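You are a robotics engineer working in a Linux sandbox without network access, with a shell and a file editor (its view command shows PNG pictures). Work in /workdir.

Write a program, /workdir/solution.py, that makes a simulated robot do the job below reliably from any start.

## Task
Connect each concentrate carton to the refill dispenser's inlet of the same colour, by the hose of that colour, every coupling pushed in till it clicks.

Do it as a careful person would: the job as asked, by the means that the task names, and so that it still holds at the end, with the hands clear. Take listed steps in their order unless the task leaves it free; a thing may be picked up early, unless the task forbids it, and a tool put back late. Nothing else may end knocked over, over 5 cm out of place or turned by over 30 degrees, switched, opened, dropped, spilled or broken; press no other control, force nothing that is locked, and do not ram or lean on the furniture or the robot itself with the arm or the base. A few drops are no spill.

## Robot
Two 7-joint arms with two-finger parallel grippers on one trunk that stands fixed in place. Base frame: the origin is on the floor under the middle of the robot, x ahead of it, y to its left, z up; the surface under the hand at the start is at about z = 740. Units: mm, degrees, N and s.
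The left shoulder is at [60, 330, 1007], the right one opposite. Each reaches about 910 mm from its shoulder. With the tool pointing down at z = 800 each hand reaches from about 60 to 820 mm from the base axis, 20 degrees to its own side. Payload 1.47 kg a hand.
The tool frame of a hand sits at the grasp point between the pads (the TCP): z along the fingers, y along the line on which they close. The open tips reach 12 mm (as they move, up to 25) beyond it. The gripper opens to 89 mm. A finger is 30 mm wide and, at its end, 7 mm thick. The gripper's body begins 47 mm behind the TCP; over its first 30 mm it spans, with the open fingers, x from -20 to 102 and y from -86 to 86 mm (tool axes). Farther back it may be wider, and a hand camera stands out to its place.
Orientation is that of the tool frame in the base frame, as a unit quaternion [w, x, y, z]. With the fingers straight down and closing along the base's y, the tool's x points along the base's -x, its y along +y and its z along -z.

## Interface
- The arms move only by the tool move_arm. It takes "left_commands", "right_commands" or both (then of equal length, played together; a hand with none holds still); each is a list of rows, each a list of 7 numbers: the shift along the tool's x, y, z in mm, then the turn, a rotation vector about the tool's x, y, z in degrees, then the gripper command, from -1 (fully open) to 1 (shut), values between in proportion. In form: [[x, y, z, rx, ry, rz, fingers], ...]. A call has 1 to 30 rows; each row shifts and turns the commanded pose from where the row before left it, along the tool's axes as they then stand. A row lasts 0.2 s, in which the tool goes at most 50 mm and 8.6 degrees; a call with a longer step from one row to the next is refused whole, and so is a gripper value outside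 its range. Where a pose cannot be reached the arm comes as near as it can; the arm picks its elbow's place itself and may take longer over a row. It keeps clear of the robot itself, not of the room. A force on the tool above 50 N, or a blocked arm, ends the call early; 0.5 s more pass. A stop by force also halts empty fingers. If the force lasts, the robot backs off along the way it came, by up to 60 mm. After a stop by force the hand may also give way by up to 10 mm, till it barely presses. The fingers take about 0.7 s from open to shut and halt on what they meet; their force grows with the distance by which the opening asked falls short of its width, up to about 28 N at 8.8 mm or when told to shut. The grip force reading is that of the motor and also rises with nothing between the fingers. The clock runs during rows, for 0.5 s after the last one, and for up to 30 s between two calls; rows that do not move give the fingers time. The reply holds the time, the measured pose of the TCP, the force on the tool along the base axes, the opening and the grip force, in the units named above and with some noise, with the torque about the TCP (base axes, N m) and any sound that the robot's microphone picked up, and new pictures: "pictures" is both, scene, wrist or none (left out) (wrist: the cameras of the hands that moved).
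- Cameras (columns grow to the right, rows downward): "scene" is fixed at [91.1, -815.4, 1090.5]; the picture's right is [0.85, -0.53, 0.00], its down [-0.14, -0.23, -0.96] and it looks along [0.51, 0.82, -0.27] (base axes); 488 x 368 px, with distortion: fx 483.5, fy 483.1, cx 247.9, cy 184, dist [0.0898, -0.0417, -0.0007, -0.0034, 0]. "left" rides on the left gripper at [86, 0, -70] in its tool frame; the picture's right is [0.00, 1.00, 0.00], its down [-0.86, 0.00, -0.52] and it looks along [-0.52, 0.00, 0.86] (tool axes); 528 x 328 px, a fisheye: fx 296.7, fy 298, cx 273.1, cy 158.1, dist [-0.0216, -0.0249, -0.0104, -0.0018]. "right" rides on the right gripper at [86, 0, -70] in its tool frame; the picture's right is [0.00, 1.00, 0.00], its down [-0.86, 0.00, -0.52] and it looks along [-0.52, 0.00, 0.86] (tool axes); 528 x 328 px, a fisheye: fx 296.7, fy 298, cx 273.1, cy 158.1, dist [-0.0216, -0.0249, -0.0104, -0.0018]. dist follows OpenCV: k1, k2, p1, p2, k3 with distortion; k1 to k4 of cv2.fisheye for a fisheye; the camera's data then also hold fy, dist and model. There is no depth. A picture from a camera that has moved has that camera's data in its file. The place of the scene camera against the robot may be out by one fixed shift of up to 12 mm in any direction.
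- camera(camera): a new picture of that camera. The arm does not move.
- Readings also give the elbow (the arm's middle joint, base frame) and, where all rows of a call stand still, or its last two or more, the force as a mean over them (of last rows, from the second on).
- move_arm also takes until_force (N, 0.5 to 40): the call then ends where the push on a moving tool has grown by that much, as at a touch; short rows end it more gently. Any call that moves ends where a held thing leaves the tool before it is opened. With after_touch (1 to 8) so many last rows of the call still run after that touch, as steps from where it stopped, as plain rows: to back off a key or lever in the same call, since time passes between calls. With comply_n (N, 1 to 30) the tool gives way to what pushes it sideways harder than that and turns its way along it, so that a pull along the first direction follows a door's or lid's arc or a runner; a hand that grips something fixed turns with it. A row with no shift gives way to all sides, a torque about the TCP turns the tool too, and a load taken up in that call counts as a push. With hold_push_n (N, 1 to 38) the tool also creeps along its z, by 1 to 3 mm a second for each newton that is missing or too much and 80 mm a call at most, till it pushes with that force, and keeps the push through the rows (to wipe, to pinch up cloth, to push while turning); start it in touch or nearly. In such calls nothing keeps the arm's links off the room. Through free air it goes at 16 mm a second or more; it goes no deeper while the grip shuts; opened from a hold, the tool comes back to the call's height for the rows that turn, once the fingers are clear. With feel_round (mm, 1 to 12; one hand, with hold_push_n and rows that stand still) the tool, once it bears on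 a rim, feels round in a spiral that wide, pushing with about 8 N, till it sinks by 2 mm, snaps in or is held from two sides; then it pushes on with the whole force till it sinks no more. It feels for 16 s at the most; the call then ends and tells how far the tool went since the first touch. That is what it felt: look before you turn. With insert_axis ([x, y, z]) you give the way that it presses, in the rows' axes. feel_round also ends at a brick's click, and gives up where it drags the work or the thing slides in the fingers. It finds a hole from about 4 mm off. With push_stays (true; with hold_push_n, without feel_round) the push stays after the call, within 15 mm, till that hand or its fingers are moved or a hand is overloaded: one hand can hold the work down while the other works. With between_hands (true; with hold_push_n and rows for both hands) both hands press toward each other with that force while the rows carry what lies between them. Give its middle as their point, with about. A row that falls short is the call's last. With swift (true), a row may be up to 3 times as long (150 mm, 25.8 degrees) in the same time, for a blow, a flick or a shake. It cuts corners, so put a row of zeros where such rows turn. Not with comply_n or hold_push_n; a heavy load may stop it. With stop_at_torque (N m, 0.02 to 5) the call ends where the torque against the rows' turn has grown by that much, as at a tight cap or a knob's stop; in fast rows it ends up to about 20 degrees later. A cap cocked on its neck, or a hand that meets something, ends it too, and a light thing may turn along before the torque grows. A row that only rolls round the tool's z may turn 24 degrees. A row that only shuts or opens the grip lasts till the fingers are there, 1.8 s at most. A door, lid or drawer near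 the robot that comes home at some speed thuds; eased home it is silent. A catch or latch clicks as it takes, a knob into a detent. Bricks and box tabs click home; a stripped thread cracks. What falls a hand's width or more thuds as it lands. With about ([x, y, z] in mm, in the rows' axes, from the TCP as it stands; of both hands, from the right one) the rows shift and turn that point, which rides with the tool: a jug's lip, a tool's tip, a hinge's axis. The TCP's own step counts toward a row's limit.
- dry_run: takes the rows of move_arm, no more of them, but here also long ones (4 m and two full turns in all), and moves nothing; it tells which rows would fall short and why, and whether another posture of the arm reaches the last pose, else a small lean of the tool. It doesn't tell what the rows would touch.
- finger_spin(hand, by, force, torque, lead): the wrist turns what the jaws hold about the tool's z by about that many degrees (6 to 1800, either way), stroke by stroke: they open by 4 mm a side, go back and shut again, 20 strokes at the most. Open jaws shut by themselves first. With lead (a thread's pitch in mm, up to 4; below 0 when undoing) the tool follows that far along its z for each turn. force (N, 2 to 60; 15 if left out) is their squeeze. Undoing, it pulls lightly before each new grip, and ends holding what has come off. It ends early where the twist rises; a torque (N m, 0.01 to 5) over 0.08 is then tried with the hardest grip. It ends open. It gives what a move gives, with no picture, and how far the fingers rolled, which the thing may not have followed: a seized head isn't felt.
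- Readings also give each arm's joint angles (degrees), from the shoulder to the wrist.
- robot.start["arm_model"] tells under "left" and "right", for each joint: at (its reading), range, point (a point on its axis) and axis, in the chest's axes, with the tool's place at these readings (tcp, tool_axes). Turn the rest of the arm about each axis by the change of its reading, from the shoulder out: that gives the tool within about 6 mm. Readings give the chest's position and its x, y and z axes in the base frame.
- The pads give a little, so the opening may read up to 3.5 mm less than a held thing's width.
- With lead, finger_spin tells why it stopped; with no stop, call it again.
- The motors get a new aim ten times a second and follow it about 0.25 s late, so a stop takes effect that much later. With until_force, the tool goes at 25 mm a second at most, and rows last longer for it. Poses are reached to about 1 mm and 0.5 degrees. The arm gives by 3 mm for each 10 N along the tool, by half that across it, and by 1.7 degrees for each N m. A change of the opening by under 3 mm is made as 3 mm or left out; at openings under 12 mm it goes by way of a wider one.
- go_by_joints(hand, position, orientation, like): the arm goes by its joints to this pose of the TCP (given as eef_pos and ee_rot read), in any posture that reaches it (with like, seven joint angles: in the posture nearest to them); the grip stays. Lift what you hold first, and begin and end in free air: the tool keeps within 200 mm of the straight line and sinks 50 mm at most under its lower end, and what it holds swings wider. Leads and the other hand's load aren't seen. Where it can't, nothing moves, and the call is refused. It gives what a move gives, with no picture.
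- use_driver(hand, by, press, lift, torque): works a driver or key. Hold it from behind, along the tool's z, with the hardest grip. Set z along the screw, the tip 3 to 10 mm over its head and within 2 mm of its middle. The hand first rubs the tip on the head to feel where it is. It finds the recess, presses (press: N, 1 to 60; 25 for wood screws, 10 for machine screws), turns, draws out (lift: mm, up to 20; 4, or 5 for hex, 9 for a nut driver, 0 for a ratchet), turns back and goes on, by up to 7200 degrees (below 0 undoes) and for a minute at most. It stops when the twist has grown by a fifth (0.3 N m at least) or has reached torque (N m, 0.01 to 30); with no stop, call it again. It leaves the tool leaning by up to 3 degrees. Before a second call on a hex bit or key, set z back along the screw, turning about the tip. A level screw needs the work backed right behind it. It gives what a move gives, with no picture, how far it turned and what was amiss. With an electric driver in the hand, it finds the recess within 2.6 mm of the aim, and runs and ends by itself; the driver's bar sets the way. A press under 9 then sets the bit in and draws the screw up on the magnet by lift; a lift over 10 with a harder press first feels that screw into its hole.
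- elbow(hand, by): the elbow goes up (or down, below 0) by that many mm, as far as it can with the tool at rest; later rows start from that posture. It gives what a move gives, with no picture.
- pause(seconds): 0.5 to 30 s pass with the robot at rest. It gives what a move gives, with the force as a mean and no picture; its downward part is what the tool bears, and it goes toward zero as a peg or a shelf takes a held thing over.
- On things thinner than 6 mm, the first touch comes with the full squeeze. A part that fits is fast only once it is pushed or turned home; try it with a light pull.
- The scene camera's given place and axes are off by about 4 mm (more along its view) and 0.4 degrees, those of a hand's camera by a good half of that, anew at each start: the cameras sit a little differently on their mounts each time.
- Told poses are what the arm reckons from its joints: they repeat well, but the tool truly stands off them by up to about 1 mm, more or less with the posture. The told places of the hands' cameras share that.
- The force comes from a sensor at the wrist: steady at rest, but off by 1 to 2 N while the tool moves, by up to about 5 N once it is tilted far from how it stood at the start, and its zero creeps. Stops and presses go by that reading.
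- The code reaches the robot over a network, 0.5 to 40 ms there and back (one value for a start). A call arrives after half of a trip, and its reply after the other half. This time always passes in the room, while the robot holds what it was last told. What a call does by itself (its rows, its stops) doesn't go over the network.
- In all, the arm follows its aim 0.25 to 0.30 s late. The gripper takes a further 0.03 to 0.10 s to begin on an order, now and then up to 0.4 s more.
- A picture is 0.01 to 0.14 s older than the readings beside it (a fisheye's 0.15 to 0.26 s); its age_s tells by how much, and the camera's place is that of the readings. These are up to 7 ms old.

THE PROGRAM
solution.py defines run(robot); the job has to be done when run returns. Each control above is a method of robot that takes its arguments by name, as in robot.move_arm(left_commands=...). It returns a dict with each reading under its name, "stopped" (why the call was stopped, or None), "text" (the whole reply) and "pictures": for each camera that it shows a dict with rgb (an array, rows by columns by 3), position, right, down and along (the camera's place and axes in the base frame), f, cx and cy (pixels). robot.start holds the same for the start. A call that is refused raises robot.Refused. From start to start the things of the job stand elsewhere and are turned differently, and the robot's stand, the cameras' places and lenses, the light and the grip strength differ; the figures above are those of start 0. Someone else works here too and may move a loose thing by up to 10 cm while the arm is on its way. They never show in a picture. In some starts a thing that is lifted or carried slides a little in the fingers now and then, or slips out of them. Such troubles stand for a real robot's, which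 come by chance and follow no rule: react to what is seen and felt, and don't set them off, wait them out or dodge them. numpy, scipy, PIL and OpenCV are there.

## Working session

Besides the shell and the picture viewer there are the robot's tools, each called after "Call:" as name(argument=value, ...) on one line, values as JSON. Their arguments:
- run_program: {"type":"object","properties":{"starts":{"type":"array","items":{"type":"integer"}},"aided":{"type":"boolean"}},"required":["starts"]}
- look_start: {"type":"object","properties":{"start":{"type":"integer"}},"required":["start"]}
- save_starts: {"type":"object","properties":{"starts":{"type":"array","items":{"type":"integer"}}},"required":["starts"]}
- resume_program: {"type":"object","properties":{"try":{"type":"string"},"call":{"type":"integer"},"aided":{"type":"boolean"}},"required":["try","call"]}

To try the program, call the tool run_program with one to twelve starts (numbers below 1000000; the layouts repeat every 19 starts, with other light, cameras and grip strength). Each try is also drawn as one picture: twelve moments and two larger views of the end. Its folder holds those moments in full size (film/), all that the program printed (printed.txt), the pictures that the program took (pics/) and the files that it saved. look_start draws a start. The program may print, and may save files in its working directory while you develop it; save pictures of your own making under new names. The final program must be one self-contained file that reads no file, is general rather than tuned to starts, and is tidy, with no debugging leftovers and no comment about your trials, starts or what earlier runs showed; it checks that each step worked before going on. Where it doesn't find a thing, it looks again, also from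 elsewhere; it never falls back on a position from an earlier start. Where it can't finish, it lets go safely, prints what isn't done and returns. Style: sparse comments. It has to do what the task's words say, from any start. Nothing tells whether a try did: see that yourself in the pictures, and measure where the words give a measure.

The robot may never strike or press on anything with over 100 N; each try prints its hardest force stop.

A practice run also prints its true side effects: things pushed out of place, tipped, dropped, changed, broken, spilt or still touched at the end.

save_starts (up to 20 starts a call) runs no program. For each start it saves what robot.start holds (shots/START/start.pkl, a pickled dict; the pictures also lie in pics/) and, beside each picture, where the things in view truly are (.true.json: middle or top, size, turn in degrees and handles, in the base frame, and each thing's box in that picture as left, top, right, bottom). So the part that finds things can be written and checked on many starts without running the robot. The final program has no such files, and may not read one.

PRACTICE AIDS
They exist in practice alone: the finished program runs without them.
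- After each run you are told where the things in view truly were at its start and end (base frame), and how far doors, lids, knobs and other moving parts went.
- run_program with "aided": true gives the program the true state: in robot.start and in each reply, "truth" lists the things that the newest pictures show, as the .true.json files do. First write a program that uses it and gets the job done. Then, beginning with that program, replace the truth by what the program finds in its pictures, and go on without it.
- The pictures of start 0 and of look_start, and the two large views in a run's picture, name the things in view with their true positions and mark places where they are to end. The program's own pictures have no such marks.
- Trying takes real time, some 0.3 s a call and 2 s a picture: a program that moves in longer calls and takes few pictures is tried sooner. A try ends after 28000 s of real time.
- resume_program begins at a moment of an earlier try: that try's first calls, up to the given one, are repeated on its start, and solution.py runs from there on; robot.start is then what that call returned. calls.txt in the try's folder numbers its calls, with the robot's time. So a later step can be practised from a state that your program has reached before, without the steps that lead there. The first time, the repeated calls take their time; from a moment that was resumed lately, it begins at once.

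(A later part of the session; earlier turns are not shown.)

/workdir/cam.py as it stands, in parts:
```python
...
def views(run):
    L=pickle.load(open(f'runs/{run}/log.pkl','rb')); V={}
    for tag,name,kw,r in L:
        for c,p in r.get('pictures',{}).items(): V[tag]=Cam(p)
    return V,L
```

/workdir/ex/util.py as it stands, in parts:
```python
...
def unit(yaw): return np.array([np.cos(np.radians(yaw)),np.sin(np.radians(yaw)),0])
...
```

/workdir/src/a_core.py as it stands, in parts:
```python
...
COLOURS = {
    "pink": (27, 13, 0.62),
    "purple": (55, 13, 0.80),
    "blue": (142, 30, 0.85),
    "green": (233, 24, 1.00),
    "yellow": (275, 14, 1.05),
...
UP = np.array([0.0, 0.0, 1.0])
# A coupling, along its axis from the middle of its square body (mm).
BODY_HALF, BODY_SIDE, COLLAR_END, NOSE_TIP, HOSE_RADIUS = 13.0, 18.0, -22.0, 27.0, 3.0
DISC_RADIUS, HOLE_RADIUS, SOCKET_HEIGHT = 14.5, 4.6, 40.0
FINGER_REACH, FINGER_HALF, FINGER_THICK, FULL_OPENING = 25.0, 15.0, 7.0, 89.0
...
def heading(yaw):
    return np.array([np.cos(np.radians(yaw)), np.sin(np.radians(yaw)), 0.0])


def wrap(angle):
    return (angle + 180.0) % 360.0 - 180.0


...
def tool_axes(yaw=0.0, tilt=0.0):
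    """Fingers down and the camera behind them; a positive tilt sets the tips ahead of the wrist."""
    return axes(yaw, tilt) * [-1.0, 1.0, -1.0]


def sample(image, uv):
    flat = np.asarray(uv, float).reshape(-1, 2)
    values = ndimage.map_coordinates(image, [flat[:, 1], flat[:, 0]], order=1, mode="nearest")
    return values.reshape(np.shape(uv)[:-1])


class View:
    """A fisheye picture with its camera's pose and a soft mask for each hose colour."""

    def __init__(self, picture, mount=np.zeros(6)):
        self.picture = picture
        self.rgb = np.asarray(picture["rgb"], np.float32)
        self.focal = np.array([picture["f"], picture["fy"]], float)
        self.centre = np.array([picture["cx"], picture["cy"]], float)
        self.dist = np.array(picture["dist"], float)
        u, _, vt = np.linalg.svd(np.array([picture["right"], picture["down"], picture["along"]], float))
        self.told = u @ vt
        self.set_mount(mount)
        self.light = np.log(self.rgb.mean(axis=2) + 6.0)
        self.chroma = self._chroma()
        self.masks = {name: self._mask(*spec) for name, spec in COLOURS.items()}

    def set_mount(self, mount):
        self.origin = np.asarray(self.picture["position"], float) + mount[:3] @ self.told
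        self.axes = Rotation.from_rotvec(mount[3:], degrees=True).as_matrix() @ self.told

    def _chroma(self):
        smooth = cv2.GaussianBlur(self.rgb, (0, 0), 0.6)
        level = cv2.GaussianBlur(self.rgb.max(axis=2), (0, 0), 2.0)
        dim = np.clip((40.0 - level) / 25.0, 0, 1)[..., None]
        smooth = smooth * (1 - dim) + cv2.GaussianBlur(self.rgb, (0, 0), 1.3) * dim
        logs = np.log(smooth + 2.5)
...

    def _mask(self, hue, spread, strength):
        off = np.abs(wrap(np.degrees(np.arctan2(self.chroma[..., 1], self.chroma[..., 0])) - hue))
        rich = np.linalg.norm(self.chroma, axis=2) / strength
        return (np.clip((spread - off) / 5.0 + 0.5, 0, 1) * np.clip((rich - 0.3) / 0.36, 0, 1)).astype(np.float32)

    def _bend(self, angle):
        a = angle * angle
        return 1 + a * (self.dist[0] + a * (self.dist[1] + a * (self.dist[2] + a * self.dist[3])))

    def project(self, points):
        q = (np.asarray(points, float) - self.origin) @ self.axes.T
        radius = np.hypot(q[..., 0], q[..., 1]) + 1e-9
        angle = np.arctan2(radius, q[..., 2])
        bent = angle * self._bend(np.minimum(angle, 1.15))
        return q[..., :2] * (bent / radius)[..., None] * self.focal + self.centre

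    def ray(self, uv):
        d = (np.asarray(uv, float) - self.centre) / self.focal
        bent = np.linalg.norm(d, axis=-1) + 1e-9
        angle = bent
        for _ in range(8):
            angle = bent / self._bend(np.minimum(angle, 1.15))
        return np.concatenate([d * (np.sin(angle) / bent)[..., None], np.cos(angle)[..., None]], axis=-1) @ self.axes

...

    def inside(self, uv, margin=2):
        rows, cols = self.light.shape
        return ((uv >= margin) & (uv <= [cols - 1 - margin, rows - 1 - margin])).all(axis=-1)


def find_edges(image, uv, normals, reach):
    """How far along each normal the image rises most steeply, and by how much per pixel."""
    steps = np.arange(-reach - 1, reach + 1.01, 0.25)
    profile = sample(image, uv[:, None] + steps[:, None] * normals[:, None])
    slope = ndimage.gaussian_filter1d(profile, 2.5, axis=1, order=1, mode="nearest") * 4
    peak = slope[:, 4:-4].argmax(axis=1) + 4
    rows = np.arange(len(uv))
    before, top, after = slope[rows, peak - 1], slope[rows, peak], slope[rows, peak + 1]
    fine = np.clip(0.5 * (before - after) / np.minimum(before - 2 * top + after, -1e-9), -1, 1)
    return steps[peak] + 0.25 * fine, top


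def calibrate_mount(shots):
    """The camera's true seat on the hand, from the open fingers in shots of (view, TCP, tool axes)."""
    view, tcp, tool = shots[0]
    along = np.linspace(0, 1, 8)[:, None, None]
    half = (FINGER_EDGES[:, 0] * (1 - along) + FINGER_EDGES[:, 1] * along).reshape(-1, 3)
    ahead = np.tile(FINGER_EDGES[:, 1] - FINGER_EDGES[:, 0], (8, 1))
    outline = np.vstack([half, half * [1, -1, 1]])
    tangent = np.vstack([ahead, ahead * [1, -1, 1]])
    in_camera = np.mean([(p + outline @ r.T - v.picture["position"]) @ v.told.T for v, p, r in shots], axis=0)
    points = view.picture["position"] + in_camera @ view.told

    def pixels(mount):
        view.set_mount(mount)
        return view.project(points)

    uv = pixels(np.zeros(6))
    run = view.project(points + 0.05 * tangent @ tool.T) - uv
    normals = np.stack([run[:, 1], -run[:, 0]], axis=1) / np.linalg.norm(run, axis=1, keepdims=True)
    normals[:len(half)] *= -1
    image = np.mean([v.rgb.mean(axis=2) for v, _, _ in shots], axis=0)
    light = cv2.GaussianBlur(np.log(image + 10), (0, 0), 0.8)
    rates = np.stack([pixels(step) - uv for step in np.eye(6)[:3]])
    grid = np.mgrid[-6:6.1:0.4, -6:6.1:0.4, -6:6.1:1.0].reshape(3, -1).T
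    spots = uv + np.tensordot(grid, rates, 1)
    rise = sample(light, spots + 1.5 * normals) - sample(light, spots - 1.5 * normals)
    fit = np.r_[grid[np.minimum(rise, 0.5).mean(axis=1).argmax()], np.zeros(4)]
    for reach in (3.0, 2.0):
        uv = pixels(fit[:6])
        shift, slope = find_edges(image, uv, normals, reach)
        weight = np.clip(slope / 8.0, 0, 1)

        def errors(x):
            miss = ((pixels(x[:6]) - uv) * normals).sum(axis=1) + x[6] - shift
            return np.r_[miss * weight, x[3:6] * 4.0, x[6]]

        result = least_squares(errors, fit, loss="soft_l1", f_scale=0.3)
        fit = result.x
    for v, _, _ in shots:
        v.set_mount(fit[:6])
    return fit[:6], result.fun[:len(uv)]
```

```bash
cd /workdir && cat > src/c_motion.py <<'EOF'


class Rig:
    """The robot, its newest readings and its two arms."""

    def __init__(self, robot):
        self.robot = robot
        self.state = robot.start
        self.arms = [Arm(self, "right", -1.0), Arm(self, "left", 1.0)]

    def call(self, control, **arguments):
        self.state = getattr(self.robot, control)(**arguments)
        return self.state


class Arm:
    def __init__(self, rig, name, side):
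        self.rig, self.name, self.side = rig, name, side
        self.shoulder = np.array([60.0, 330.0 * side, 1007.0])
        self.opening = FULL_OPENING
        self.mount = np.zeros(6)
        self.richness = 1.0

    def reading(self, key):
        return np.array(self.rig.state[f"{self.name}_{key}"], float)

    @property
    def position(self):
        return self.reading("eef_pos")

    @property
    def tool(self):
        return Rotation.from_quat(np.roll(self.reading("ee_rot"), -1)).as_matrix()

    @property
    def width(self):
        return float(self.reading("width"))

    @property
    def force(self):
        return self.reading("mean force" if f"{self.name}_mean force" in self.rig.state else "ft_force")

    def rows(self, way, step=45.0, turn=8.0):
        """Rows that lead from the present pose through poses of (position, tool axes or None)."""
        position, tool, rows = self.position, self.tool, []
        for goal, goal_tool in way:
            twist = np.zeros(3) if goal_tool is None else Rotation.from_matrix(tool.T @ goal_tool).as_rotvec(True)
            count = max(1, int(np.ceil(max(np.linalg.norm(goal - position) / step, np.linalg.norm(twist) / turn))))
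            for _ in range(count):
                rows.append([*(tool.T @ (goal - position) / count), *(twist / count)])
                tool = tool @ Rotation.from_rotvec(twist / count, degrees=True).as_matrix()
            position = goal
        return rows

    def commands(self, rows):
        fingers = 1.0 - 2.0 * self.opening / FULL_OPENING
        return {f"{self.name}_commands": [[*map(float, row), fingers] for row in rows]}

    def play(self, rows, still=0, **options):
        """Runs the rows; false if they were stopped or fell short."""
        rows = list(rows) + [np.zeros(6)] * still
        for first in range(0, len(rows), 30):
            reply = self.rig.call("move_arm", **self.commands(rows[first:first + 30]), **options)
            if reply["stopped"] or any("out of reach" in key for key in reply):
                return False
        return True

    def move(self, *way, step=45.0, still=0, **options):
        return self.play(self.rows(way, step), still, **options)

    def shift(self, by, step=45.0, still=0, **options):
        return self.move((self.position + by, None), step=step, still=still, **options)

    def settle(self, position, tool, tolerance=0.5):
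        for _ in range(3):
            if np.linalg.norm(self.position - position) > tolerance:
                self.move((position, tool), step=10.0, still=2)

    def grip(self, opening):
        self.opening = opening
        self.play([], still=3)

    def look(self):
        picture = self.rig.robot.camera(camera=self.name)["pictures"][self.name]
        return View(picture, self.position, self.tool, self.width, self.mount, self.richness)
EOF
python3 - <<'EOF'
s=open('/workdir/src/a_core.py').read()
a=s.index('class View:'); b=s.index('    def set_mount')
s=s[:a]+'''class View:
    """A hand camera's picture with its pose and a soft mask for each hose colour."""

    def __init__(self, picture, tcp, tool, width, mount, richness):
        self.picture, self.tcp, self.tool = picture, tcp, tool
        self.rgb = np.asarray(picture["rgb"], np.float32)
        self.focal = np.array([picture["f"], picture["fy"]], float)
        self.centre = np.array([picture["cx"], picture["cy"]], float)
        self.dist = np.array(picture["dist"], float)
        u, _, vt = np.linalg.svd(np.array([picture["right"], picture["down"], picture["along"]], float))
        self.told = u @ vt
        self.set_mount(mount)
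        self.light = np.log(self.rgb.mean(axis=2) + 6.0)
        self.clear = self._clear(width)
        self.chroma = self._chroma()
        self.set_richness(richness)

'''+s[b:]
a=s.index('    def _mask('); b=s.index('    def _bend')
s=s[:a]+'''    def set_richness(self, richness):
        hue = np.degrees(np.arctan2(self.chroma[..., 1], self.chroma[..., 0]))
        strength = np.linalg.norm(self.chroma, axis=2) / richness
        self.tints = {
            name: (np.clip((spread - np.abs(wrap(hue - middle))) / 5.0 + 0.5, 0, 1) * strength / usual).astype("f4")
            for name, (middle, spread, usual) in COLOURS.items()
        }
        self.masks = {name: np.clip((tint - 0.28) / 0.4, 0, 1) for name, tint in self.tints.items()}
        self.coloured = np.max(list(self.masks.values()), axis=0)

    def _clear(self, width):
        """One where the picture shows the room, zero on the fingers and at the rim."""
        rows, cols = np.indices(self.light.shape)
        clear = (np.hypot(cols - self.centre[0], rows - self.centre[1]) < 0.93 * self.focal[0]).astype("f4")
        clear[[0, -1]] = clear[:, [0, -1]] = 0
        reach = FINGER_REACH - 12.0 * (width / FULL_OPENING) ** 3
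        for side in (-1, 1):
            for low, high in (((-17, 0, -30), (17, 10, reach + 1)), ((-20, 2, -47), (22, 40, reach - 30))):
                box = np.stack(np.meshgrid(*np.linspace(low, high, 3).T), axis=-1).reshape(-1, 3)
                corners = self.tcp + ((box + [0, width / 2, 0]) * [1, side, 1]) @ self.tool.T
                cv2.fillConvexPoly(clear, cv2.convexHull(np.round(self.project(corners)).astype(np.int32)), 0.0)
        return clear

'''+s[b:]
a=s.index('    def inside('); b=s.index('def find_edges')
s=s[:a].rstrip()+'\n\n\n'+s[b:]
s=s.replace('''def calibrate_mount(shots):
    """The camera's true seat on the hand, from the open fingers in shots of (view, TCP, tool axes)."""
    view, tcp, tool = shots[0]
''','''def measure_richness(views):
    """How strongly this camera shows the hoses' colours."""
    levels = []
    for name in COLOURS:
        tints = np.concatenate([view.tints[name][view.masks[name] > 0] for view in views])
        if len(tints) > 400:
            levels.append(np.percentile(tints, 75))
    return float(np.clip(np.median(levels), 0.5, 1.5)) if levels else 1.0


def calibrate_mount(views):
    """The camera's true seat on the hand, from the wide-open fingers in its pictures."""
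    view = views[0]
''')
s=s.replace('''np.mean([(p + outline @ r.T - v.picture["position"]) @ v.told.T for v, p, r in shots], axis=0)''','''np.mean([(v.tcp + outline @ v.tool.T - v.picture["position"]) @ v.told.T for v in views], axis=0)''')
s=s.replace('tangent @ tool.T','tangent @ view.tool.T').replace('for v, _, _ in shots], axis=0)','for v in views], axis=0)')
s=s.replace('''        result = least_squares(errors, fit, loss="soft_l1", f_scale=0.3)
        fit = result.x
    for v, _, _ in shots:
        v.set_mount(fit[:6])
    return fit[:6], result.fun[:len(uv)]
''','''        fit = least_squares(errors, fit, loss="soft_l1", f_scale=0.3).x
    return fit[:6]
''')
s=s.replace('''    flat = np.asarray(uv, float).reshape(-1, 2)
    values = ndimage.map_coordinates(image, [flat[:, 1], flat[:, 0]], order=1, mode="nearest")
    return values.reshape(np.shape(uv)[:-1])
''','''    flat = np.clip(uv, -1e4, 1e4).astype("f4").reshape(-1, 2)
    padded = np.resize(flat, (-(-len(flat) // 256), 256, 2))
    values = cv2.remap(image, padded, None, cv2.INTER_LINEAR, borderMode=cv2.BORDER_REPLICATE)
    return values.reshape(-1, *image.shape[2:])[:len(flat)].reshape(np.shape(uv)[:-1] + image.shape[2:])
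''')
open('/workdir/src/a_core.py','w').write(s)
EOF
cat > ex/harness.py <<'EOF'


# ---- development harness ----
import pickle, time, traceback
LOG = []
class Spy:
    def __init__(s, robot):
        s._r = robot; s.start = robot.start; s.Refused = robot.Refused; LOG.append(('start', {}, robot.start))
    def __getattr__(s, name):
        f = getattr(s._r, name)
        def g(**kw):
            r = f(**kw); LOG.append((name, kw, r)); return r
        return g
_run = run
def run(robot):
    try:
        _run(Spy(robot))
    except Exception:
        print(traceback.format_exc()[-900:])
    finally:
        pickle.dump(LOG, open('log.pkl', 'wb'))
EOF
cat > ex/collect.py <<'EOF'


def run(robot):
    rig = Rig(robot)
    for arm in rig.arms:
        arm.move((np.array([380.0, 420 * arm.side, 1040]), tool_axes(0, 0)))
    for arm in rig.arms:
        for y in (260, 70):
            arm.move((np.array([390.0, y * arm.side, 950]), tool_axes(0, 28)), still=1); arm.look()
        for x, y in ((330, 80), (490, 80), (490, 280), (330, 280)):
            arm.move((np.array([x, y * arm.side, 990.0]), tool_axes(0, -8 if x > 400 else 0)), still=1); arm.look()
        arm.move((np.array([380.0, 420 * arm.side, 1040]), tool_axes(0, 0)))
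EOF
cat src/a_core.py src/c_motion.py ex/collect.py ex/harness.py > solution.py && python3 -c "import solution"
```

```text
(no output)
```

Call:
run_program(starts=[1,7,11,15,26,37], aided=true)

```text
start 1: the program ran to its end; ended at 30 s after 28 calls; force stops 0; side effects: none; picture: runs/008_start1/film.png
truly, at the start (base frame, mm): purple hose middle [363.0, 212.0, 744.0]; purple hose coupling middle [504.0, 219.0, 749.0], turned -103.0 degrees; purple hose coupling middle [485.0, 142.0, 749.0], turned -104.0 degrees; blue hose middle [313.0, 250.0, 746.0]; blue hose coupling middle [392.0, 370.0, 749.0], turned -47.0 degrees; blue hose coupling middle [421.0, 326.0, 750.0], turned -38.0 degrees; pink hose middle [342.0, 3.0, 746.0]; pink hose coupling middle [457.0, 94.0, 749.0], turned -67.0 degrees; pink hose coupling middle [475.0, 19.0, 749.0], turned -63.0 degrees; green hose middle [315.0, -149.0, 744.0]; green hose coupling middle [389.0, -256.0, 749.0], turned -123.0 degrees; green hose coupling middle [454.0, -208.0, 749.0], turned -126.0 degrees; yellow hose middle [306.0, -102.0, 748.0]; yellow hose coupling middle [435.0, -82.0, 750.0], turned -66.0 degrees; yellow hose coupling middle [436.0, -52.0, 750.0], turned -82.0 degrees; whitener carton middle [633.0, -165.0, 790.0], turned -90.0 degrees
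truly, at the end (base frame, mm): purple hose middle [363.0, 212.0, 744.0]; purple hose coupling middle [504.0, 219.0, 749.0], turned -103.0 degrees; purple hose coupling middle [485.0, 142.0, 749.0], turned -104.0 degrees; blue hose middle [313.0, 250.0, 746.0]; blue hose coupling middle [392.0, 370.0, 749.0], turned -47.0 degrees; blue hose coupling middle [421.0, 326.0, 750.0], turned -38.0 degrees; pink hose middle [342.0, 3.0, 746.0]; pink hose coupling middle [457.0, 94.0, 749.0], turned -67.0 degrees; pink hose coupling middle [475.0, 19.0, 749.0], turned -63.0 degrees; green hose middle [315.0, -149.0, 744.0]; green hose coupling middle [389.0, -256.0, 749.0], turned -123.0 degrees; green hose coupling middle [454.0, -208.0, 749.0], turned -126.0 degrees; yellow hose middle [306.0, -102.0, 748.0]; yellow hose coupling middle [435.0, -82.0, 750.0], turned -66.0 degrees; yellow hose coupling middle [436.0, -52.0, 750.0], turned -82.0 degrees; bleach carton middle [629.0, 342.0, 790.0], turned -87.0 degrees

start 7: the program ran to its end; ended at 31 s after 28 calls; force stops 0; side effects: none; picture: runs/008_start7/film.png
truly, at the start (base frame, mm): purple hose middle [479.0, 92.0, 746.0]; purple hose coupling middle [612.0, 125.0, 749.0], turned -91.0 degrees; purple hose coupling middle [615.0, 69.0, 749.0], turned -84.0 degrees; blue hose middle [505.0, 268.0, 744.0]; blue hose coupling middle [635.0, 324.0, 749.0], turned -83.0 degrees; blue hose coupling middle [644.0, 245.0, 749.0], turned -83.0 degrees; pink hose middle [488.0, 66.0, 746.0]; pink hose coupling middle [634.0, 88.0, 749.0], turned -93.0 degrees; pink hose coupling middle [611.0, 30.0, 749.0], turned -87.0 degrees; green hose middle [473.0, -215.0, 744.0]; green hose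 coupling middle [582.0, -305.0, 749.0], turned -113.0 degrees; green hose coupling middle [614.0, -231.0, 749.0], turned -113.0 degrees; yellow hose middle [503.0, -43.0, 744.0]; yellow hose coupling middle [608.0, -137.0, 749.0], turned -118.0 degrees; yellow hose coupling middle [639.0, -72.0, 749.0], turned -116.0 degrees
truly, at the end (base frame, mm): purple hose middle [479.0, 92.0, 746.0]; purple hose coupling middle [612.0, 125.0, 749.0], turned -91.0 degrees; purple hose coupling middle [615.0, 69.0, 749.0], turned -84.0 degrees; blue hose middle [505.0, 268.0, 744.0]; blue hose coupling middle [635.0, 324.0, 749.0], turned -83.0 degrees; blue hose coupling middle [644.0, 245.0, 749.0], turned -83.0 degrees; pink hose middle [488.0, 66.0, 746.0]; pink hose coupling middle [634.0, 88.0, 749.0], turned -93.0 degrees; pink hose coupling middle [611.0, 30.0, 749.0], turned -87.0 degrees; green hose middle [473.0, -215.0, 744.0]; green hose coupling middle [582.0, -305.0, 749.0], turned -113.0 degrees; green hose coupling middle [614.0, -231.0, 749.0], turned -113.0 degrees; yellow hose middle [503.0, -43.0, 744.0]; yellow hose coupling middle [608.0, -137.0, 749.0], turned -118.0 degrees; yellow hose coupling middle [639.0, -72.0, 749.0], turned -116.0 degrees

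start 11: the program ran to its end; ended at 30 s after 28 calls; force stops 0; side effects: none; picture: runs/008_start11/film.png
truly, at the start (base frame, mm): purple hose middle [392.0, 60.0, 744.0]; purple hose coupling middle [504.0, 146.0, 749.0], turned -69.0 degrees; purple hose coupling middle [533.0, 71.0, 749.0], turned -69.0 degrees; blue hose middle [367.0, 321.0, 744.0]; blue hose coupling middle [505.0, 293.0, 749.0], turned -118.0 degrees; blue hose coupling middle [468.0, 222.0, 749.0], turned -118.0 degrees; pink hose middle [477.0, 66.0, 752.0]; pink hose coupling middle [607.0, 45.0, 749.0], turned -108.0 degrees; pink hose coupling middle [582.0, -31.0, 749.0], turned -108.0 degrees; green hose middle [450.0, -347.0, 744.0]; green hose coupling middle [589.0, -322.0, 749.0], turned -63.0 degrees; green hose coupling middle [553.0, -250.0, 749.0], turned -63.0 degrees; yellow hose middle [451.0, -165.0, 744.0]; yellow hose coupling middle [591.0, -177.0, 749.0], turned -78.0 degrees; yellow hose coupling middle [575.0, -98.0, 749.0], turned -78.0 degrees
truly, at the end (base frame, mm): purple hose middle [392.0, 60.0, 744.0]; purple hose coupling middle [504.0, 146.0, 749.0], turned -69.0 degrees; purple hose coupling middle [533.0, 71.0, 749.0], turned -69.0 degrees; blue hose middle [367.0, 321.0, 744.0]; blue hose coupling middle [505.0, 293.0, 749.0], turned -118.0 degrees; blue hose coupling middle [468.0, 222.0, 749.0], turned -118.0 degrees; pink hose middle [477.0, 66.0, 752.0]; pink hose coupling middle [607.0, 45.0, 749.0], turned -108.0 degrees; pink hose coupling middle [582.0, -31.0, 749.0], turned -108.0 degrees; green hose middle [450.0, -347.0, 744.0]; green hose coupling middle [589.0, -322.0, 749.0], turned -63.0 degrees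; green hose coupling middle [553.0, -250.0, 749.0], turned -63.0 degrees; yellow hose middle [451.0, -165.0, 744.0]; yellow hose coupling middle [591.0, -177.0, 749.0], turned -78.0 degrees; yellow hose coupling middle [575.0, -98.0, 749.0], turned -78.0 degrees; sweeper wheel middle [641.0, 632.0, 770.0], turned -90.0 degrees

start 15: the program ran to its end; ended at 29 s after 28 calls; force stops 0; side effects: none; picture: runs/008_start15/film.png
truly, at the start (base frame, mm): purple hose middle [329.0, 139.0, 774.0]; purple hose coupling middle [421.0, 245.0, 751.0], turned -41.0 degrees; purple hose coupling middle [464.0, 155.0, 752.0], turned 8.0 degrees; blue hose middle [347.0, 406.0, 744.0]; blue hose coupling middle [488.0, 413.0, 749.0], turned -103.0 degrees; blue hose coupling middle [469.0, 336.0, 749.0], turned -103.0 degrees; pink hose middle [365.0, 60.0, 744.0]; pink hose coupling middle [508.0, 58.0, 749.0], turned -105.0 degrees; pink hose coupling middle [482.0, -16.0, 749.0], turned -106.0 degrees; green hose middle [311.0, -177.0, 744.0]; green hose coupling middle [397.0, -288.0, 749.0], turned -126.0 degrees; green hose coupling middle [442.0, -229.0, 749.0], turned -129.0 degrees; yellow hose middle [357.0, -117.0, 748.0]; yellow hose coupling middle [477.0, -55.0, 749.0], turned -49.0 degrees; yellow hose coupling middle [462.0, -37.0, 749.0], turned -69.0 degrees; whitener carton middle [632.0, -165.0, 790.0], turned -90.0 degrees
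truly, at the end (base frame, mm): purple hose middle [329.0, 139.0, 774.0]; purple hose coupling middle [421.0, 245.0, 751.0], turned -41.0 degrees; purple hose coupling middle [464.0, 155.0, 752.0], turned 8.0 degrees; blue hose middle [347.0, 406.0, 744.0]; blue hose coupling middle [488.0, 413.0, 749.0], turned -103.0 degrees; blue hose coupling middle [469.0, 336.0, 749.0], turned -103.0 degrees; pink hose middle [365.0, 60.0, 744.0]; pink hose coupling middle [508.0, 58.0, 749.0], turned -105.0 degrees; pink hose coupling middle [482.0, -16.0, 749.0], turned -106.0 degrees; green hose middle [311.0, -177.0, 744.0]; green hose coupling middle [397.0, -288.0, 749.0], turned -126.0 degrees; green hose coupling middle [442.0, -229.0, 749.0], turned -129.0 degrees; yellow hose middle [357.0, -117.0, 748.0]; yellow hose coupling middle [477.0, -55.0, 749.0], turned -49.0 degrees; yellow hose coupling middle [462.0, -37.0, 749.0], turned -69.0 degrees; bleach carton middle [621.0, 339.0, 790.0], turned -89.0 degrees

start 26: the program ran to its end; ended at 30 s after 28 calls; force stops 0; side effects: none; picture: runs/008_start26/film.png
truly, at the start (base frame, mm): purple hose middle [479.0, 92.0, 746.0]; purple hose coupling middle [612.0, 125.0, 749.0], turned -91.0 degrees; purple hose coupling middle [615.0, 69.0, 749.0], turned -84.0 degrees; blue hose middle [505.0, 268.0, 744.0]; blue hose coupling middle [635.0, 324.0, 749.0], turned -83.0 degrees; blue hose coupling middle [644.0, 245.0, 749.0], turned -83.0 degrees; pink hose middle [488.0, 66.0, 746.0]; pink hose coupling middle [634.0, 88.0, 749.0], turned -93.0 degrees; pink hose coupling middle [611.0, 30.0, 749.0], turned -87.0 degrees; green hose middle [473.0, -215.0, 744.0]; green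 hose coupling middle [582.0, -305.0, 749.0], turned -113.0 degrees; green hose coupling middle [614.0, -231.0, 749.0], turned -113.0 degrees; yellow hose middle [503.0, -43.0, 744.0]; yellow hose coupling middle [608.0, -137.0, 749.0], turned -118.0 degrees; yellow hose coupling middle [639.0, -72.0, 749.0], turned -116.0 degrees
truly, at the end (base frame, mm): purple hose middle [479.0, 92.0, 746.0]; purple hose coupling middle [612.0, 125.0, 749.0], turned -91.0 degrees; purple hose coupling middle [615.0, 69.0, 749.0], turned -84.0 degrees; blue hose middle [505.0, 268.0, 744.0]; blue hose coupling middle [635.0, 324.0, 749.0], turned -83.0 degrees; blue hose coupling middle [644.0, 245.0, 749.0], turned -83.0 degrees; pink hose middle [488.0, 66.0, 746.0]; pink hose coupling middle [634.0, 88.0, 749.0], turned -93.0 degrees; pink hose coupling middle [611.0, 30.0, 749.0], turned -87.0 degrees; green hose middle [473.0, -215.0, 744.0]; green hose coupling middle [582.0, -305.0, 749.0], turned -113.0 degrees; green hose coupling middle [614.0, -231.0, 749.0], turned -113.0 degrees; yellow hose middle [503.0, -43.0, 744.0]; yellow hose coupling middle [608.0, -137.0, 749.0], turned -118.0 degrees; yellow hose coupling middle [639.0, -72.0, 749.0], turned -116.0 degrees

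start 37: the program ran to its end; ended at 30 s after 28 calls; force stops 0; side effects: none; picture: runs/008_start37/film.png
truly, at the start (base frame, mm): purple hose middle [397.0, 100.0, 744.0]; purple hose coupling middle [515.0, 181.0, 749.0], turned -71.0 degrees; purple hose coupling middle [541.0, 88.0, 749.0], turned -78.0 degrees; blue hose middle [389.0, 260.0, 744.0]; blue hose coupling middle [505.0, 340.0, 749.0], turned -72.0 degrees; blue hose coupling middle [530.0, 264.0, 749.0], turned -72.0 degrees; pink hose middle [359.0, -32.0, 745.0]; pink hose coupling middle [497.0, -6.0, 749.0], turned -93.0 degrees; pink hose coupling middle [487.0, -37.0, 749.0], turned -76.0 degrees; green hose middle [387.0, -271.0, 744.0]; green hose coupling middle [511.0, -338.0, 749.0], turned -102.0 degrees; green hose coupling middle [528.0, -260.0, 749.0], turned -102.0 degrees; yellow hose middle [392.0, -123.0, 745.0]; yellow hose coupling middle [534.0, -182.0, 749.0], turned -100.0 degrees; yellow hose coupling middle [519.0, -91.0, 749.0], turned -98.0 degrees; whitener carton middle [683.0, -215.0, 790.0], turned -90.0 degrees
truly, at the end (base frame, mm): purple hose middle [397.0, 100.0, 744.0]; purple hose coupling middle [515.0, 181.0, 749.0], turned -71.0 degrees; purple hose coupling middle [541.0, 88.0, 749.0], turned -78.0 degrees; blue hose middle [389.0, 260.0, 744.0]; blue hose coupling middle [505.0, 340.0, 749.0], turned -72.0 degrees; blue hose coupling middle [530.0, 264.0, 749.0], turned -72.0 degrees; pink hose middle [359.0, -32.0, 745.0]; pink hose coupling middle [497.0, -6.0, 749.0], turned -93.0 degrees; pink hose coupling middle [487.0, -37.0, 749.0], turned -76.0 degrees; green hose middle [387.0, -271.0, 744.0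]; green hose coupling middle [511.0, -338.0, 749.0], turned -102.0 degrees; green hose coupling middle [528.0, -260.0, 749.0], turned -102.0 degrees; yellow hose middle [392.0, -123.0, 745.0]; yellow hose coupling middle [534.0, -182.0, 749.0], turned -100.0 degrees; yellow hose coupling middle [519.0, -91.0, 749.0], turned -98.0 degrees; sweeper wheel middle [590.0, 632.0, 770.0], turned -90.0 degrees
```

```bash
cd /workdir && cat > src/b_vision.py <<'EOF'


@dataclass(eq=False)
class Socket:
    colour: str
    centre: np.ndarray
    yaw: float = 0.0  # of the way in
    score: float = 0.0
    plugged: bool = False

    @property
    def inward(self):
        return heading(self.yaw)


@dataclass(eq=False)
class Coupling:
    colour: str
    centre: np.ndarray
    yaw: float
    pitch: float = 0.0
    roll: float = 0.0
    score: float = 0.0

    @property
    def axes(self):
        return axes(self.yaw, self.pitch, self.roll)

    def at(self, along):
        return self.centre + along * self.axes[:, 0]


def ring(radius, count):
    angles = np.arange(count) * 2 * np.pi / count
    return radius * np.stack([np.zeros(count), np.cos(angles), np.sin(angles)], axis=1)


def socket_scores(views, centres, yaw=0.0):
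    """For each colour, how much these places look like an upright disc with a dark hole."""
    total, seen = {name: 0.0 for name in COLOURS}, 0.0
    shape = np.vstack([ring(10.0, 8), ring(18.5, 8), np.zeros((1, 3))]) @ axes(yaw).T
    for view in views:
        uv = view.project(centres[:, None] + shape)
        weight = sample(view.clear, uv).min(axis=1) * (view.origin[2] - centres[:, 2] < 1.5 * np.abs(
            (centres - view.origin) @ heading(yaw)))
        light, chroma = sample(view.light, uv), sample(view.chroma, uv)
        hole = np.clip((np.sort(light[:, :8], axis=1)[:, 2] - light[:, 16]) / 0.3, 0, 1)
        rim = np.linalg.norm(chroma[:, :8] - chroma[:, 8:16], axis=2) + np.abs(light[:, :8] - light[:, 8:16])
        rim = np.clip(rim / 0.35, 0, 1).mean(axis=1)
        for name in COLOURS:
            disc = sample(view.masks[name], uv[:, :8]).mean(axis=1)
            total[name] = total[name] + weight * disc * rim * (0.2 + 0.8 * hole)
        seen = seen + weight
    return {name: score / np.maximum(seen, 1.5) for name, score in total.items()}


def find_sockets(views, table, low, high):
    """The two likeliest sockets of each colour between two corners (x, y)."""
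    grid = np.mgrid[low[0]:high[0]:3.0, low[1]:high[1]:3.0, 0:1].reshape(3, -1).T + UP * (table + SOCKET_HEIGHT)
    tinted = np.zeros(len(grid), bool)
    for view in views:
        tinted |= sample(cv2.dilate(view.coloured, np.ones((5, 5))), view.project(grid)) > 0.5
    grid, sockets = grid[tinted], []
    if len(grid):
        for name, scores in socket_scores(views, grid).items():
            for _ in range(2):
                best = scores.argmax()
                sockets.append(Socket(name, grid[best], 0.0, scores[best]))
                scores = np.where(np.abs(grid[:, 1] - grid[best, 1]) < 45, 0.0, scores)
    return [socket for socket in sockets if socket.score > 0.2]


def fit_socket(views, socket):
    """Refines a socket's place and turn from the edges of its disc and hole in near views."""
    offsets = np.mgrid[-14:14.1:2, -10:10.1:2, -6:6.1:2].reshape(3, -1).T
    scores = socket_scores(views, socket.centre + offsets, socket.yaw)[socket.colour]
    if scores.max() < 0.3:
        return None
    fit = np.r_[socket.centre + np.average(offsets, axis=0, weights=(scores / scores.max()) ** 12), socket.yaw, 0, 0]
    spokes = ring(1.0, 28)
    for reach in (3.5, 2.0, 1.2):
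        marks, turned = [], spokes @ axes(fit[3]).T
        for view in views:
            logs = np.log(view.rgb + 8.0)
            paint = np.median(sample(logs, view.project(fit[:3] + 10.0 * turned)), axis=0)
            ground = np.median(sample(logs, view.project(fit[:3] + 19.0 * turned)), axis=0)
            outward = logs @ ((ground - paint) / np.sum((ground - paint) ** 2)).astype("f4")
            for kind, (radius, image) in enumerate(((DISC_RADIUS, outward), (HOLE_RADIUS, view.light))):
                uv = view.project(fit[:3] + radius * turned)
                run = np.roll(uv, 1, axis=0) - np.roll(uv, -1, axis=0)
                normals = unit(run[:, ::-1] * [1, -1])
                normals *= np.sign(np.sum(normals * (uv - uv.mean(axis=0))))
                shift, slope = find_edges(image, uv, normals, max(2.0, reach * view.scale(fit[:3])))
                weight = np.clip(slope / 0.12, 0, 1) * sample(view.clear, uv)
                marks.append((view, kind, radius, uv + shift[:, None] * normals, normals, weight))

        def errors(x):
            turned = spokes @ axes(x[3]).T
            misses = [(((view.project(x[:3] + radius * turned) - found) * normals).sum(axis=1) + x[4 + kind]) * weight
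                      for view, kind, radius, found, normals, weight in marks]
            return np.concatenate([*misses, x[4:] * 0.5, [(x[3] - socket.yaw) * 0.02]])

        fit = least_squares(errors, fit, loss="cauchy", f_scale=0.5).x
    score = socket_scores(views, fit[None, :3], fit[3])[socket.colour][0]
    return Socket(socket.colour, fit[:3], fit[3], score) if score > 0.3 else None


def outline(eye):
    """Points on a coupling's coloured silhouette and their outward normals, in its own frame, seen from eye."""
    half = np.array([BODY_HALF, BODY_SIDE / 2, BODY_SIDE / 2])
    core = half - BODY_ROUNDING
    points, runs, outs = [], [], []
    for k, i, j in ((0, 1, 2), (1, 2, 0), (2, 0, 1)):
        for a, b in ((1, 1), (1, -1), (-1, 1), (-1, -1)):
            if (a * eye[i] > core[i]) != (b * eye[j] > core[j]):
                for place in np.linspace(-0.9, 0.9, 7 if k == 0 else 5):
                    point = np.zeros(3)
                    point[[k, i, j]] = place, a, b
                    points.append(point * core)
                    runs.append(np.eye(3)[k])
                    outs.append(point * (1 - np.eye(3)[k]))
    points, runs, outs = np.array(points), np.array(runs), np.array(outs)
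    normals = unit(np.cross(runs, points - eye))
    normals *= np.sign((normals * outs).sum(axis=1))[:, None]
    points = points + BODY_ROUNDING * normals

    stations = np.array([-15.0, -17.5, -20.0, -25.0, -29.0, -33.0])
    radii = np.array([5.3, 5.0, 4.7, HOSE_RADIUS, HOSE_RADIUS, HOSE_RADIUS])
    beads, sizes = np.outer(stations, [1, 0, 0]), radii + 1.2
    if eye[0] > 0:
        beads, sizes = np.vstack([beads, np.outer([15, 19, 23, 26], [1, 0, 0])]), np.r_[sizes, [5.5] * 4]
    gaps = np.linalg.norm(np.cross(unit(points - eye)[:, None], beads - eye), axis=2)
    bare = (gaps > sizes).all(axis=1)

    side = unit(np.cross([1.0, 0.0, 0.0], eye))
    sides = np.repeat([side, -side], len(stations), axis=0)
    tail = np.tile(beads[:len(stations)], (2, 1)) + sides * np.tile(radii, 2)[:, None]
    bounds = (np.array([-half - 1, half + 1])[:, None] - eye) / (tail - eye + 1e-9)
    free = bounds.min(axis=0).max(axis=1) > bounds.max(axis=0).min(axis=1)
    return np.vstack([points[bare], tail[free]]), np.vstack([normals[bare], sides[free]])


CORE_POINTS = np.array([[x, y, 0.0] for x in (-9, -3, 3, 9) for y in (-5, 0, 5)])
TAIL_POINTS = np.outer([-17.0, -21.0, -26.0, -31.0, -36.0], [1, 0, 0])


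def coupling_scores(views, coupling, offsets, margin=2.0):
    """How well a coupling, moved by each offset, matches its colour's masks; up to 1."""
    turn, total, seen = coupling.axes, 0.0, 0.0
    for view in views:
        rim, normals = outline((view.origin - coupling.centre) @ turn)
        apart = max(margin, 2.0 / view.scale(coupling.centre)) * normals
        local = np.vstack([rim - apart, rim + apart, CORE_POINTS, TAIL_POINTS, [[NOSE_TIP, 0, 0]]])
        uv = view.project(coupling.centre + local @ turn.T)
        weight = (sample(view.clear, uv) > 0.99).mean() ** 6
        shifts = view.project(coupling.centre + offsets) - view.project(coupling.centre)
        own = sample(view.masks[coupling.colour], uv + shifts[:, None])
        other = sample(view.coloured, uv + shifts[:, None]) - own
        count = len(rim)
        inside, outside = own[:, :count] + 0.5 * other[:, :count], own[:, count:2 * count]
        filled = (own + 0.6 * other)[:, 2 * count:]
        core, tail, nose = filled[:, :len(CORE_POINTS)], filled[:, len(CORE_POINTS):-1], own[:, -1]
        solid = core.mean(axis=1) * np.clip(2.5 * own[:, 2 * count:2 * count + len(CORE_POINTS)].mean(axis=1), 0, 1)
        match = (inside - outside).mean(axis=1) * solid * (0.6 + 0.4 * tail.mean(axis=1)) * (1 - 0.15 * nose)
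        total, seen = total + weight * match, seen + weight
    return total / max(seen, 0.9)


def fit_coupling(views, coupling, table, reaches=(3.5, 2.0, 1.5)):
    """Refines a coupling's pose from the edges of its colour in the views."""
    fit = np.r_[coupling.centre, coupling.yaw, coupling.pitch, coupling.roll, 0.0]
    for reach in reaches:
        turn, marks = axes(*fit[3:6]), []
        for view in views:
            rim, normals = outline((view.origin - fit[:3]) @ turn)
            uv = view.project(fit[:3] + rim @ turn.T)
            normals = unit(view.project(fit[:3] + (rim + 0.1 * normals) @ turn.T) - uv)
            tint = np.minimum(view.tints[coupling.colour], 1.0)
            shift, slope = find_edges(-tint, uv, normals, max(2.0, reach * view.scale(fit[:3])))
            found = uv + shift[:, None] * normals
            beyond = sample(view.coloured, found + 3 * normals)
            weight = np.clip(slope / 0.12 - 0.2, 0, 1) * sample(view.clear, found + 2 * normals) * (1 - 0.6 * beyond)
            marks.append((view, rim, found, normals, weight))

        def errors(x):
            turn = axes(*x[3:6])
            misses = [(((view.project(x[:3] + rim @ turn.T) - found) * normals).sum(axis=1) + x[6]) * weight
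                      for view, rim, found, normals, weight in marks]
            rise = x[2] - table - BODY_SIDE / 2
            return np.concatenate([*misses, [0.04 * rise, 0.5 * min(rise + 2, 0), 0.06 * x[4], 0.06 * x[5], x[6]]])

        fit = least_squares(errors, fit, loss="cauchy", f_scale=0.8, x_scale=[1, 1, 1, 3, 3, 3, 0.3], max_nfev=15).x
    result = Coupling(coupling.colour, fit[:3], wrap(fit[3]), fit[4], fit[5])
    result.score = coupling_scores(views, result, np.zeros((1, 3)))[0]
    return result


def match_coupling(views, colour, place, table, yaws=range(0, 360, 15), span=9.0):
    """The coupling of this colour that fits best near a place."""
    offsets = np.mgrid[-span:span + 0.1:span / 4, -span:span + 0.1:span / 4, -3:7:3.0].reshape(3, -1).T
    trials = []
    for yaw in yaws:
        scores = coupling_scores(views, Coupling(colour, place, yaw), offsets, 3.0)
        trials.append(Coupling(colour, place + offsets[scores.argmax()], yaw, score=scores.max()))
    first = max(trials, key=lambda trial: trial.score)
    if first.score < 0.2:
        return first
    rivals = [t for t in trials if abs(wrap(t.yaw - first.yaw)) > 40 and t.score > 0.75 * first.score]
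    starts = [first] + sorted(rivals, key=lambda trial: -trial.score)[:2]
    return max((fit_coupling(views, start, table) for start in starts), key=lambda fit: fit.score)


def thick_places(views, colour, table, low, high):
    """Places between two corners where all views show something of this colour that is thicker than a hose."""
    pitch = 3.0
    plane = np.moveaxis(np.mgrid[low[0]:high[0]:pitch, low[1]:high[1]:pitch, 0:1][..., 0], 0, -1)
    best, height = np.zeros(plane.shape[:2], "f4"), np.zeros(plane.shape[:2])
    for rise in (9.0, 17.0, 27.0, 38.0):
        total, seen = 0.0, 0.0
        for view in views:
            uv = view.project(plane + UP * (table + rise))
            weight = sample(view.clear, uv)
            total, seen = total + weight * sample(view.masks[colour], uv), seen + weight
        filled = cv2.GaussianBlur(((total / np.maximum(seen, 1)) ** 2).astype("f4"), (0, 0), 5.5 / pitch)
        filled *= 1 - 0.003 * rise
        best, height = np.maximum(best, filled), np.where(filled > best, rise, height)
    peaks = np.argwhere((best > 0.3) & (best == cv2.dilate(best, np.ones((5, 5)))))
    peaks = sorted(peaks, key=lambda peak: -best[tuple(peak)])
    return [plane[tuple(peak)] + UP * (table + height[tuple(peak)]) for peak in peaks]


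def nearest_views(views, place, count=4):
    shown = [view for view in views if sample(view.clear, view.project(place + ring(20.0, 4))).min() > 0.99]
    return sorted(shown, key=lambda view: np.linalg.norm(view.origin - place))[:count]


def find_couplings(views, colour, table, low, high, is_free=lambda place: True):
    """Couplings of one colour between two corners (x, y), the clearest first."""
    found = []
    for place in list(filter(is_free, thick_places(views, colour, table, low, high)))[:6]:
        near = nearest_views(views, place)
        if near:
            found.append(match_coupling(near, colour, place, table))
    kept = []
    for coupling in sorted(found, key=lambda c: -c.score):
        if coupling.score > 0.3 and is_free(coupling.centre):
            if all(np.linalg.norm(coupling.centre - other.centre) > 15 for other in kept):
                kept.append(coupling)
    return kept
EOF
python3 - <<'EOF'
s=open('/workdir/src/a_core.py').read()
s=s.replace('''BODY_HALF, BODY_SIDE, COLLAR_END, NOSE_TIP, HOSE_RADIUS = 13.0, 18.0, -22.0, 27.0, 3.0''','''BODY_HALF, BODY_SIDE, BODY_ROUNDING, NOSE_TIP, HOSE_RADIUS = 13.0, 18.0, 2.0, 27.0, 3.0''')
s=s.replace('''def wrap(angle):''','''def unit(vectors):
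    return vectors / (np.linalg.norm(vectors, axis=-1, keepdims=True) + 1e-12)


def wrap(angle):''')
s=s.replace('''    def ray(self, uv):''','''    def scale(self, point):
        """Pixels for each millimetre at a point."""
        return self.focal[0] / np.linalg.norm(point - self.origin)

    def ray(self, uv):''')
open('/workdir/src/a_core.py','w').write(s)
EOF
cat > dev.py <<'EOF'
import pickle,json,time,sys,glob
exec(open('/workdir/src/a_core.py').read());exec(open('/workdir/src/b_vision.py').read())
np.set_printoptions(precision=1,suppress=True,linewidth=200)
def q2R(q): return Rotation.from_quat([*q[1:],q[0]]).as_matrix()
PAL=dict(pink=(255,120,190),purple=(150,40,255),blue=(0,120,255),green=(0,220,0),yellow=(255,230,0))
def load(run,ncal=4,only=None):
    L=pickle.load(open(f'/workdir/runs/{run}/log.pkl','rb'));st=L[0][2];V=[]
    for i,(n,k,r) in enumerate(L):
        if 'left_eef_pos' in r: st=r
        if n=='camera' and k['camera']!='scene':
            h=k['camera']
            if only is not None and i not in only and sum(v.hand==h for v in V)>=ncal: continue
            v=View(r['pictures'][h],np.array(st[h+'_eef_pos']),q2R(st[h+'_ee_rot']),st[h+'_width'],np.zeros(6),1.0);v.hand=h;v.call=i;v.truth=r.get('truth');V.append(v)
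    for h in('left','right'):
        W=[v for v in V if v.hand==h]
        if not W: continue
        m=calibrate_mount(W[:ncal]);k=measure_richness(W[:ncal])
        for v in W: v.set_mount(m);v.set_richness(k);v.mount=m;v.rich=k
    return V,L
def mk(v): return np.clip(sum(v.masks[c][...,None]*np.array(PAL[c]) for c in PAL),0,255).astype(np.uint8)
def draw(v,cs=(),ss=(),S=1,gamma=.7):
    im=np.ascontiguousarray((255*(v.rgb/255)**gamma*(0.6+0.4*v.clear[...,None])).astype(np.uint8));im=cv2.resize(im,None,fx=S,fy=S,interpolation=cv2.INTER_CUBIC)
    def dot(P,col):
        for u in (v.project(P)+.5)*S-.5:
            if np.abs(u).max()<1e4: cv2.circle(im,(int(round(u[0])),int(round(u[1]))),0 if S<2 else 1,col,-1)
    for c in cs:
        rim,_=outline((v.origin-c.centre)@c.axes);dot(c.centre+rim@c.axes.T,(255,0,0));dot(c.at(NOSE_TIP)[None],(0,0,255))
    for s in ss:
        for r in(DISC_RADIUS,HOLE_RADIUS): dot(s.centre+ring(r,20)@axes(s.yaw).T,(255,0,0))
    return im
def save(ims,cols,name='v/a.png'):
    ims=list(ims)
    while len(ims)%cols: ims.append(np.zeros_like(ims[0]))
    cv2.imwrite('/workdir/'+name,np.vstack([np.hstack(ims[i:i+cols]) for i in range(0,len(ims),cols)])[...,::-1])
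EOF
cat > t4.py <<'EOF'
from dev import *
for s in map(int,sys.argv[1:]):
    V,L=load(f'008_start{s}',6);t0=time.time()
    S=find_sockets([v for i,v in enumerate(V) if i%6<2],740,(480,-450),(800,450));t1=time.time()
    print(s,V[0].mount[:3],V[-1].mount[:3],round(V[0].rich,2),round(V[-1].rich,2),' '.join(f'{k.colour[:2]}{k.centre[0]:.0f},{k.centre[1]:.0f}:{k.score:.2f}' for k in S))
    face=np.median([k.centre[0] for k in S]);W=[v for i,v in enumerate(V) if i%6>=2];C=[]
    T={(t['name'],tuple(t['centre'])):t for v in V for t in (v.truth['things'] if isinstance(v.truth,dict) else v.truth) if 'coupling' in t['name']}.values()
    for col in COLOURS:
        for c in find_couplings(W,col,740,(face-330,-480),(face-20,480)):
            t=min((t for t in T if col in t['name']),key=lambda t:np.linalg.norm(t['centre']-c.at(2.5)));C.append(c)
            print('  ',col,c.at(2.5)-t['centre'],'yaw %.0f err %.0f pitch %.0f(%d) roll %.0f score %.2f'%(c.yaw,wrap(c.yaw-t['yaw']-90),c.pitch,t['tilt']-90,c.roll,c.score))
    print('  time',round(t1-t0,1),round(time.time()-t1,1))
save([draw(v,C,S) for v in V],3)
EOF
python3 t4.py 7 15
```

```text
7 [ 0.9  0.9 -3.3] [-0.   1.2 -5.7] 1.06 1.11 pi696,72:0.99 pi696,153:0.90 pu696,330:0.99 pu696,33:0.99 bl693,-45:0.99 bl696,240:0.90 gr693,-165:0.99 gr696,-6:0.96 ye699,-258:0.99 ye696,-87:0.99
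   pink [-3.1 -1.4  0.2] yaw 2 err -1 pitch 2(-1) roll -1 score 0.98
   pink [-1.8 -1.9 -1.5] yaw -2 err 1 pitch 1(0) roll -1 score 0.86
   purple [-1.8 -0.9 -1.5] yaw 5 err -1 pitch 2(0) roll 2 score 0.98
   purple [-1.3 -1.2 -0.8] yaw -0 err 1 pitch 3(0) roll 2 score 0.96
   blue [-2.1 -2.1 -1.3] yaw 6 err -1 pitch 3(0) roll -3 score 0.98
   blue [-2.  -1.  -1.4] yaw 8 err 1 pitch 3(0) roll 5 score 0.96
   green [-1.2 -0.7  0.9] yaw -24 err -1 pitch 3(0) roll 2 score 0.96
   green [-3.3 -1.2  1.1] yaw -23 err 0 pitch 4(0) roll 8 score 0.89
   yellow [-2.3 -0.7  0.8] yaw -26 err 0 pitch 2(0) roll 6 score 0.97
   yellow [-1.7 -1.5  1. ] yaw -28 err -0 pitch 1(0) roll 4 score 0.97
  time 0.1 2.4
15 [ 0.4 -0.2 -1.3] [2.1 1.3 1.4] 1.1 1.17 pi549,75:1.00 pi549,153:0.99 pu540,339:1.00 pu549,36:1.00 bl549,243:0.99 bl549,-45:0.98 gr549,-3:0.99 gr549,-165:0.95 ye537,-255:1.00 ye549,-84:0.98
   pink [ 1.4 -0.2 -0.4] yaw -14 err 1 pitch 5(0) roll -4 score 0.92
   pink [ 2.  -0.2 -1. ] yaw -17 err -1 pitch 10(0) roll 10 score 0.90
   purple [1.3 0.4 0.3] yaw 11 err -87 pitch -15(-17) roll 1 score 0.97
   purple [ 1.6  0.  -0.2] yaw 41 err -8 pitch -1(-2) roll 9 score 0.92
   blue [1.9 0.1 1.1] yaw -13 err -0 pitch 4(0) roll 5 score 0.92
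   blue [0.9 0.9 1.3] yaw -12 err 1 pitch 4(0) roll 9 score 0.84
   green [-2.1 -0.1  0.8] yaw -39 err 0 pitch 3(0) roll 4 score 0.94
   green [-1.8 -0.5  0.5] yaw -36 err -0 pitch 2(0) roll 5 score 0.93
   yellow [-1.4  0.5  0.2] yaw 41 err 0 pitch 2(0) roll 5 score 0.74
   yellow [-0.1 -0.4  1.4] yaw 22 err 1 pitch 4(0) roll -2 score 0.70
  time 0.1 3.1
```

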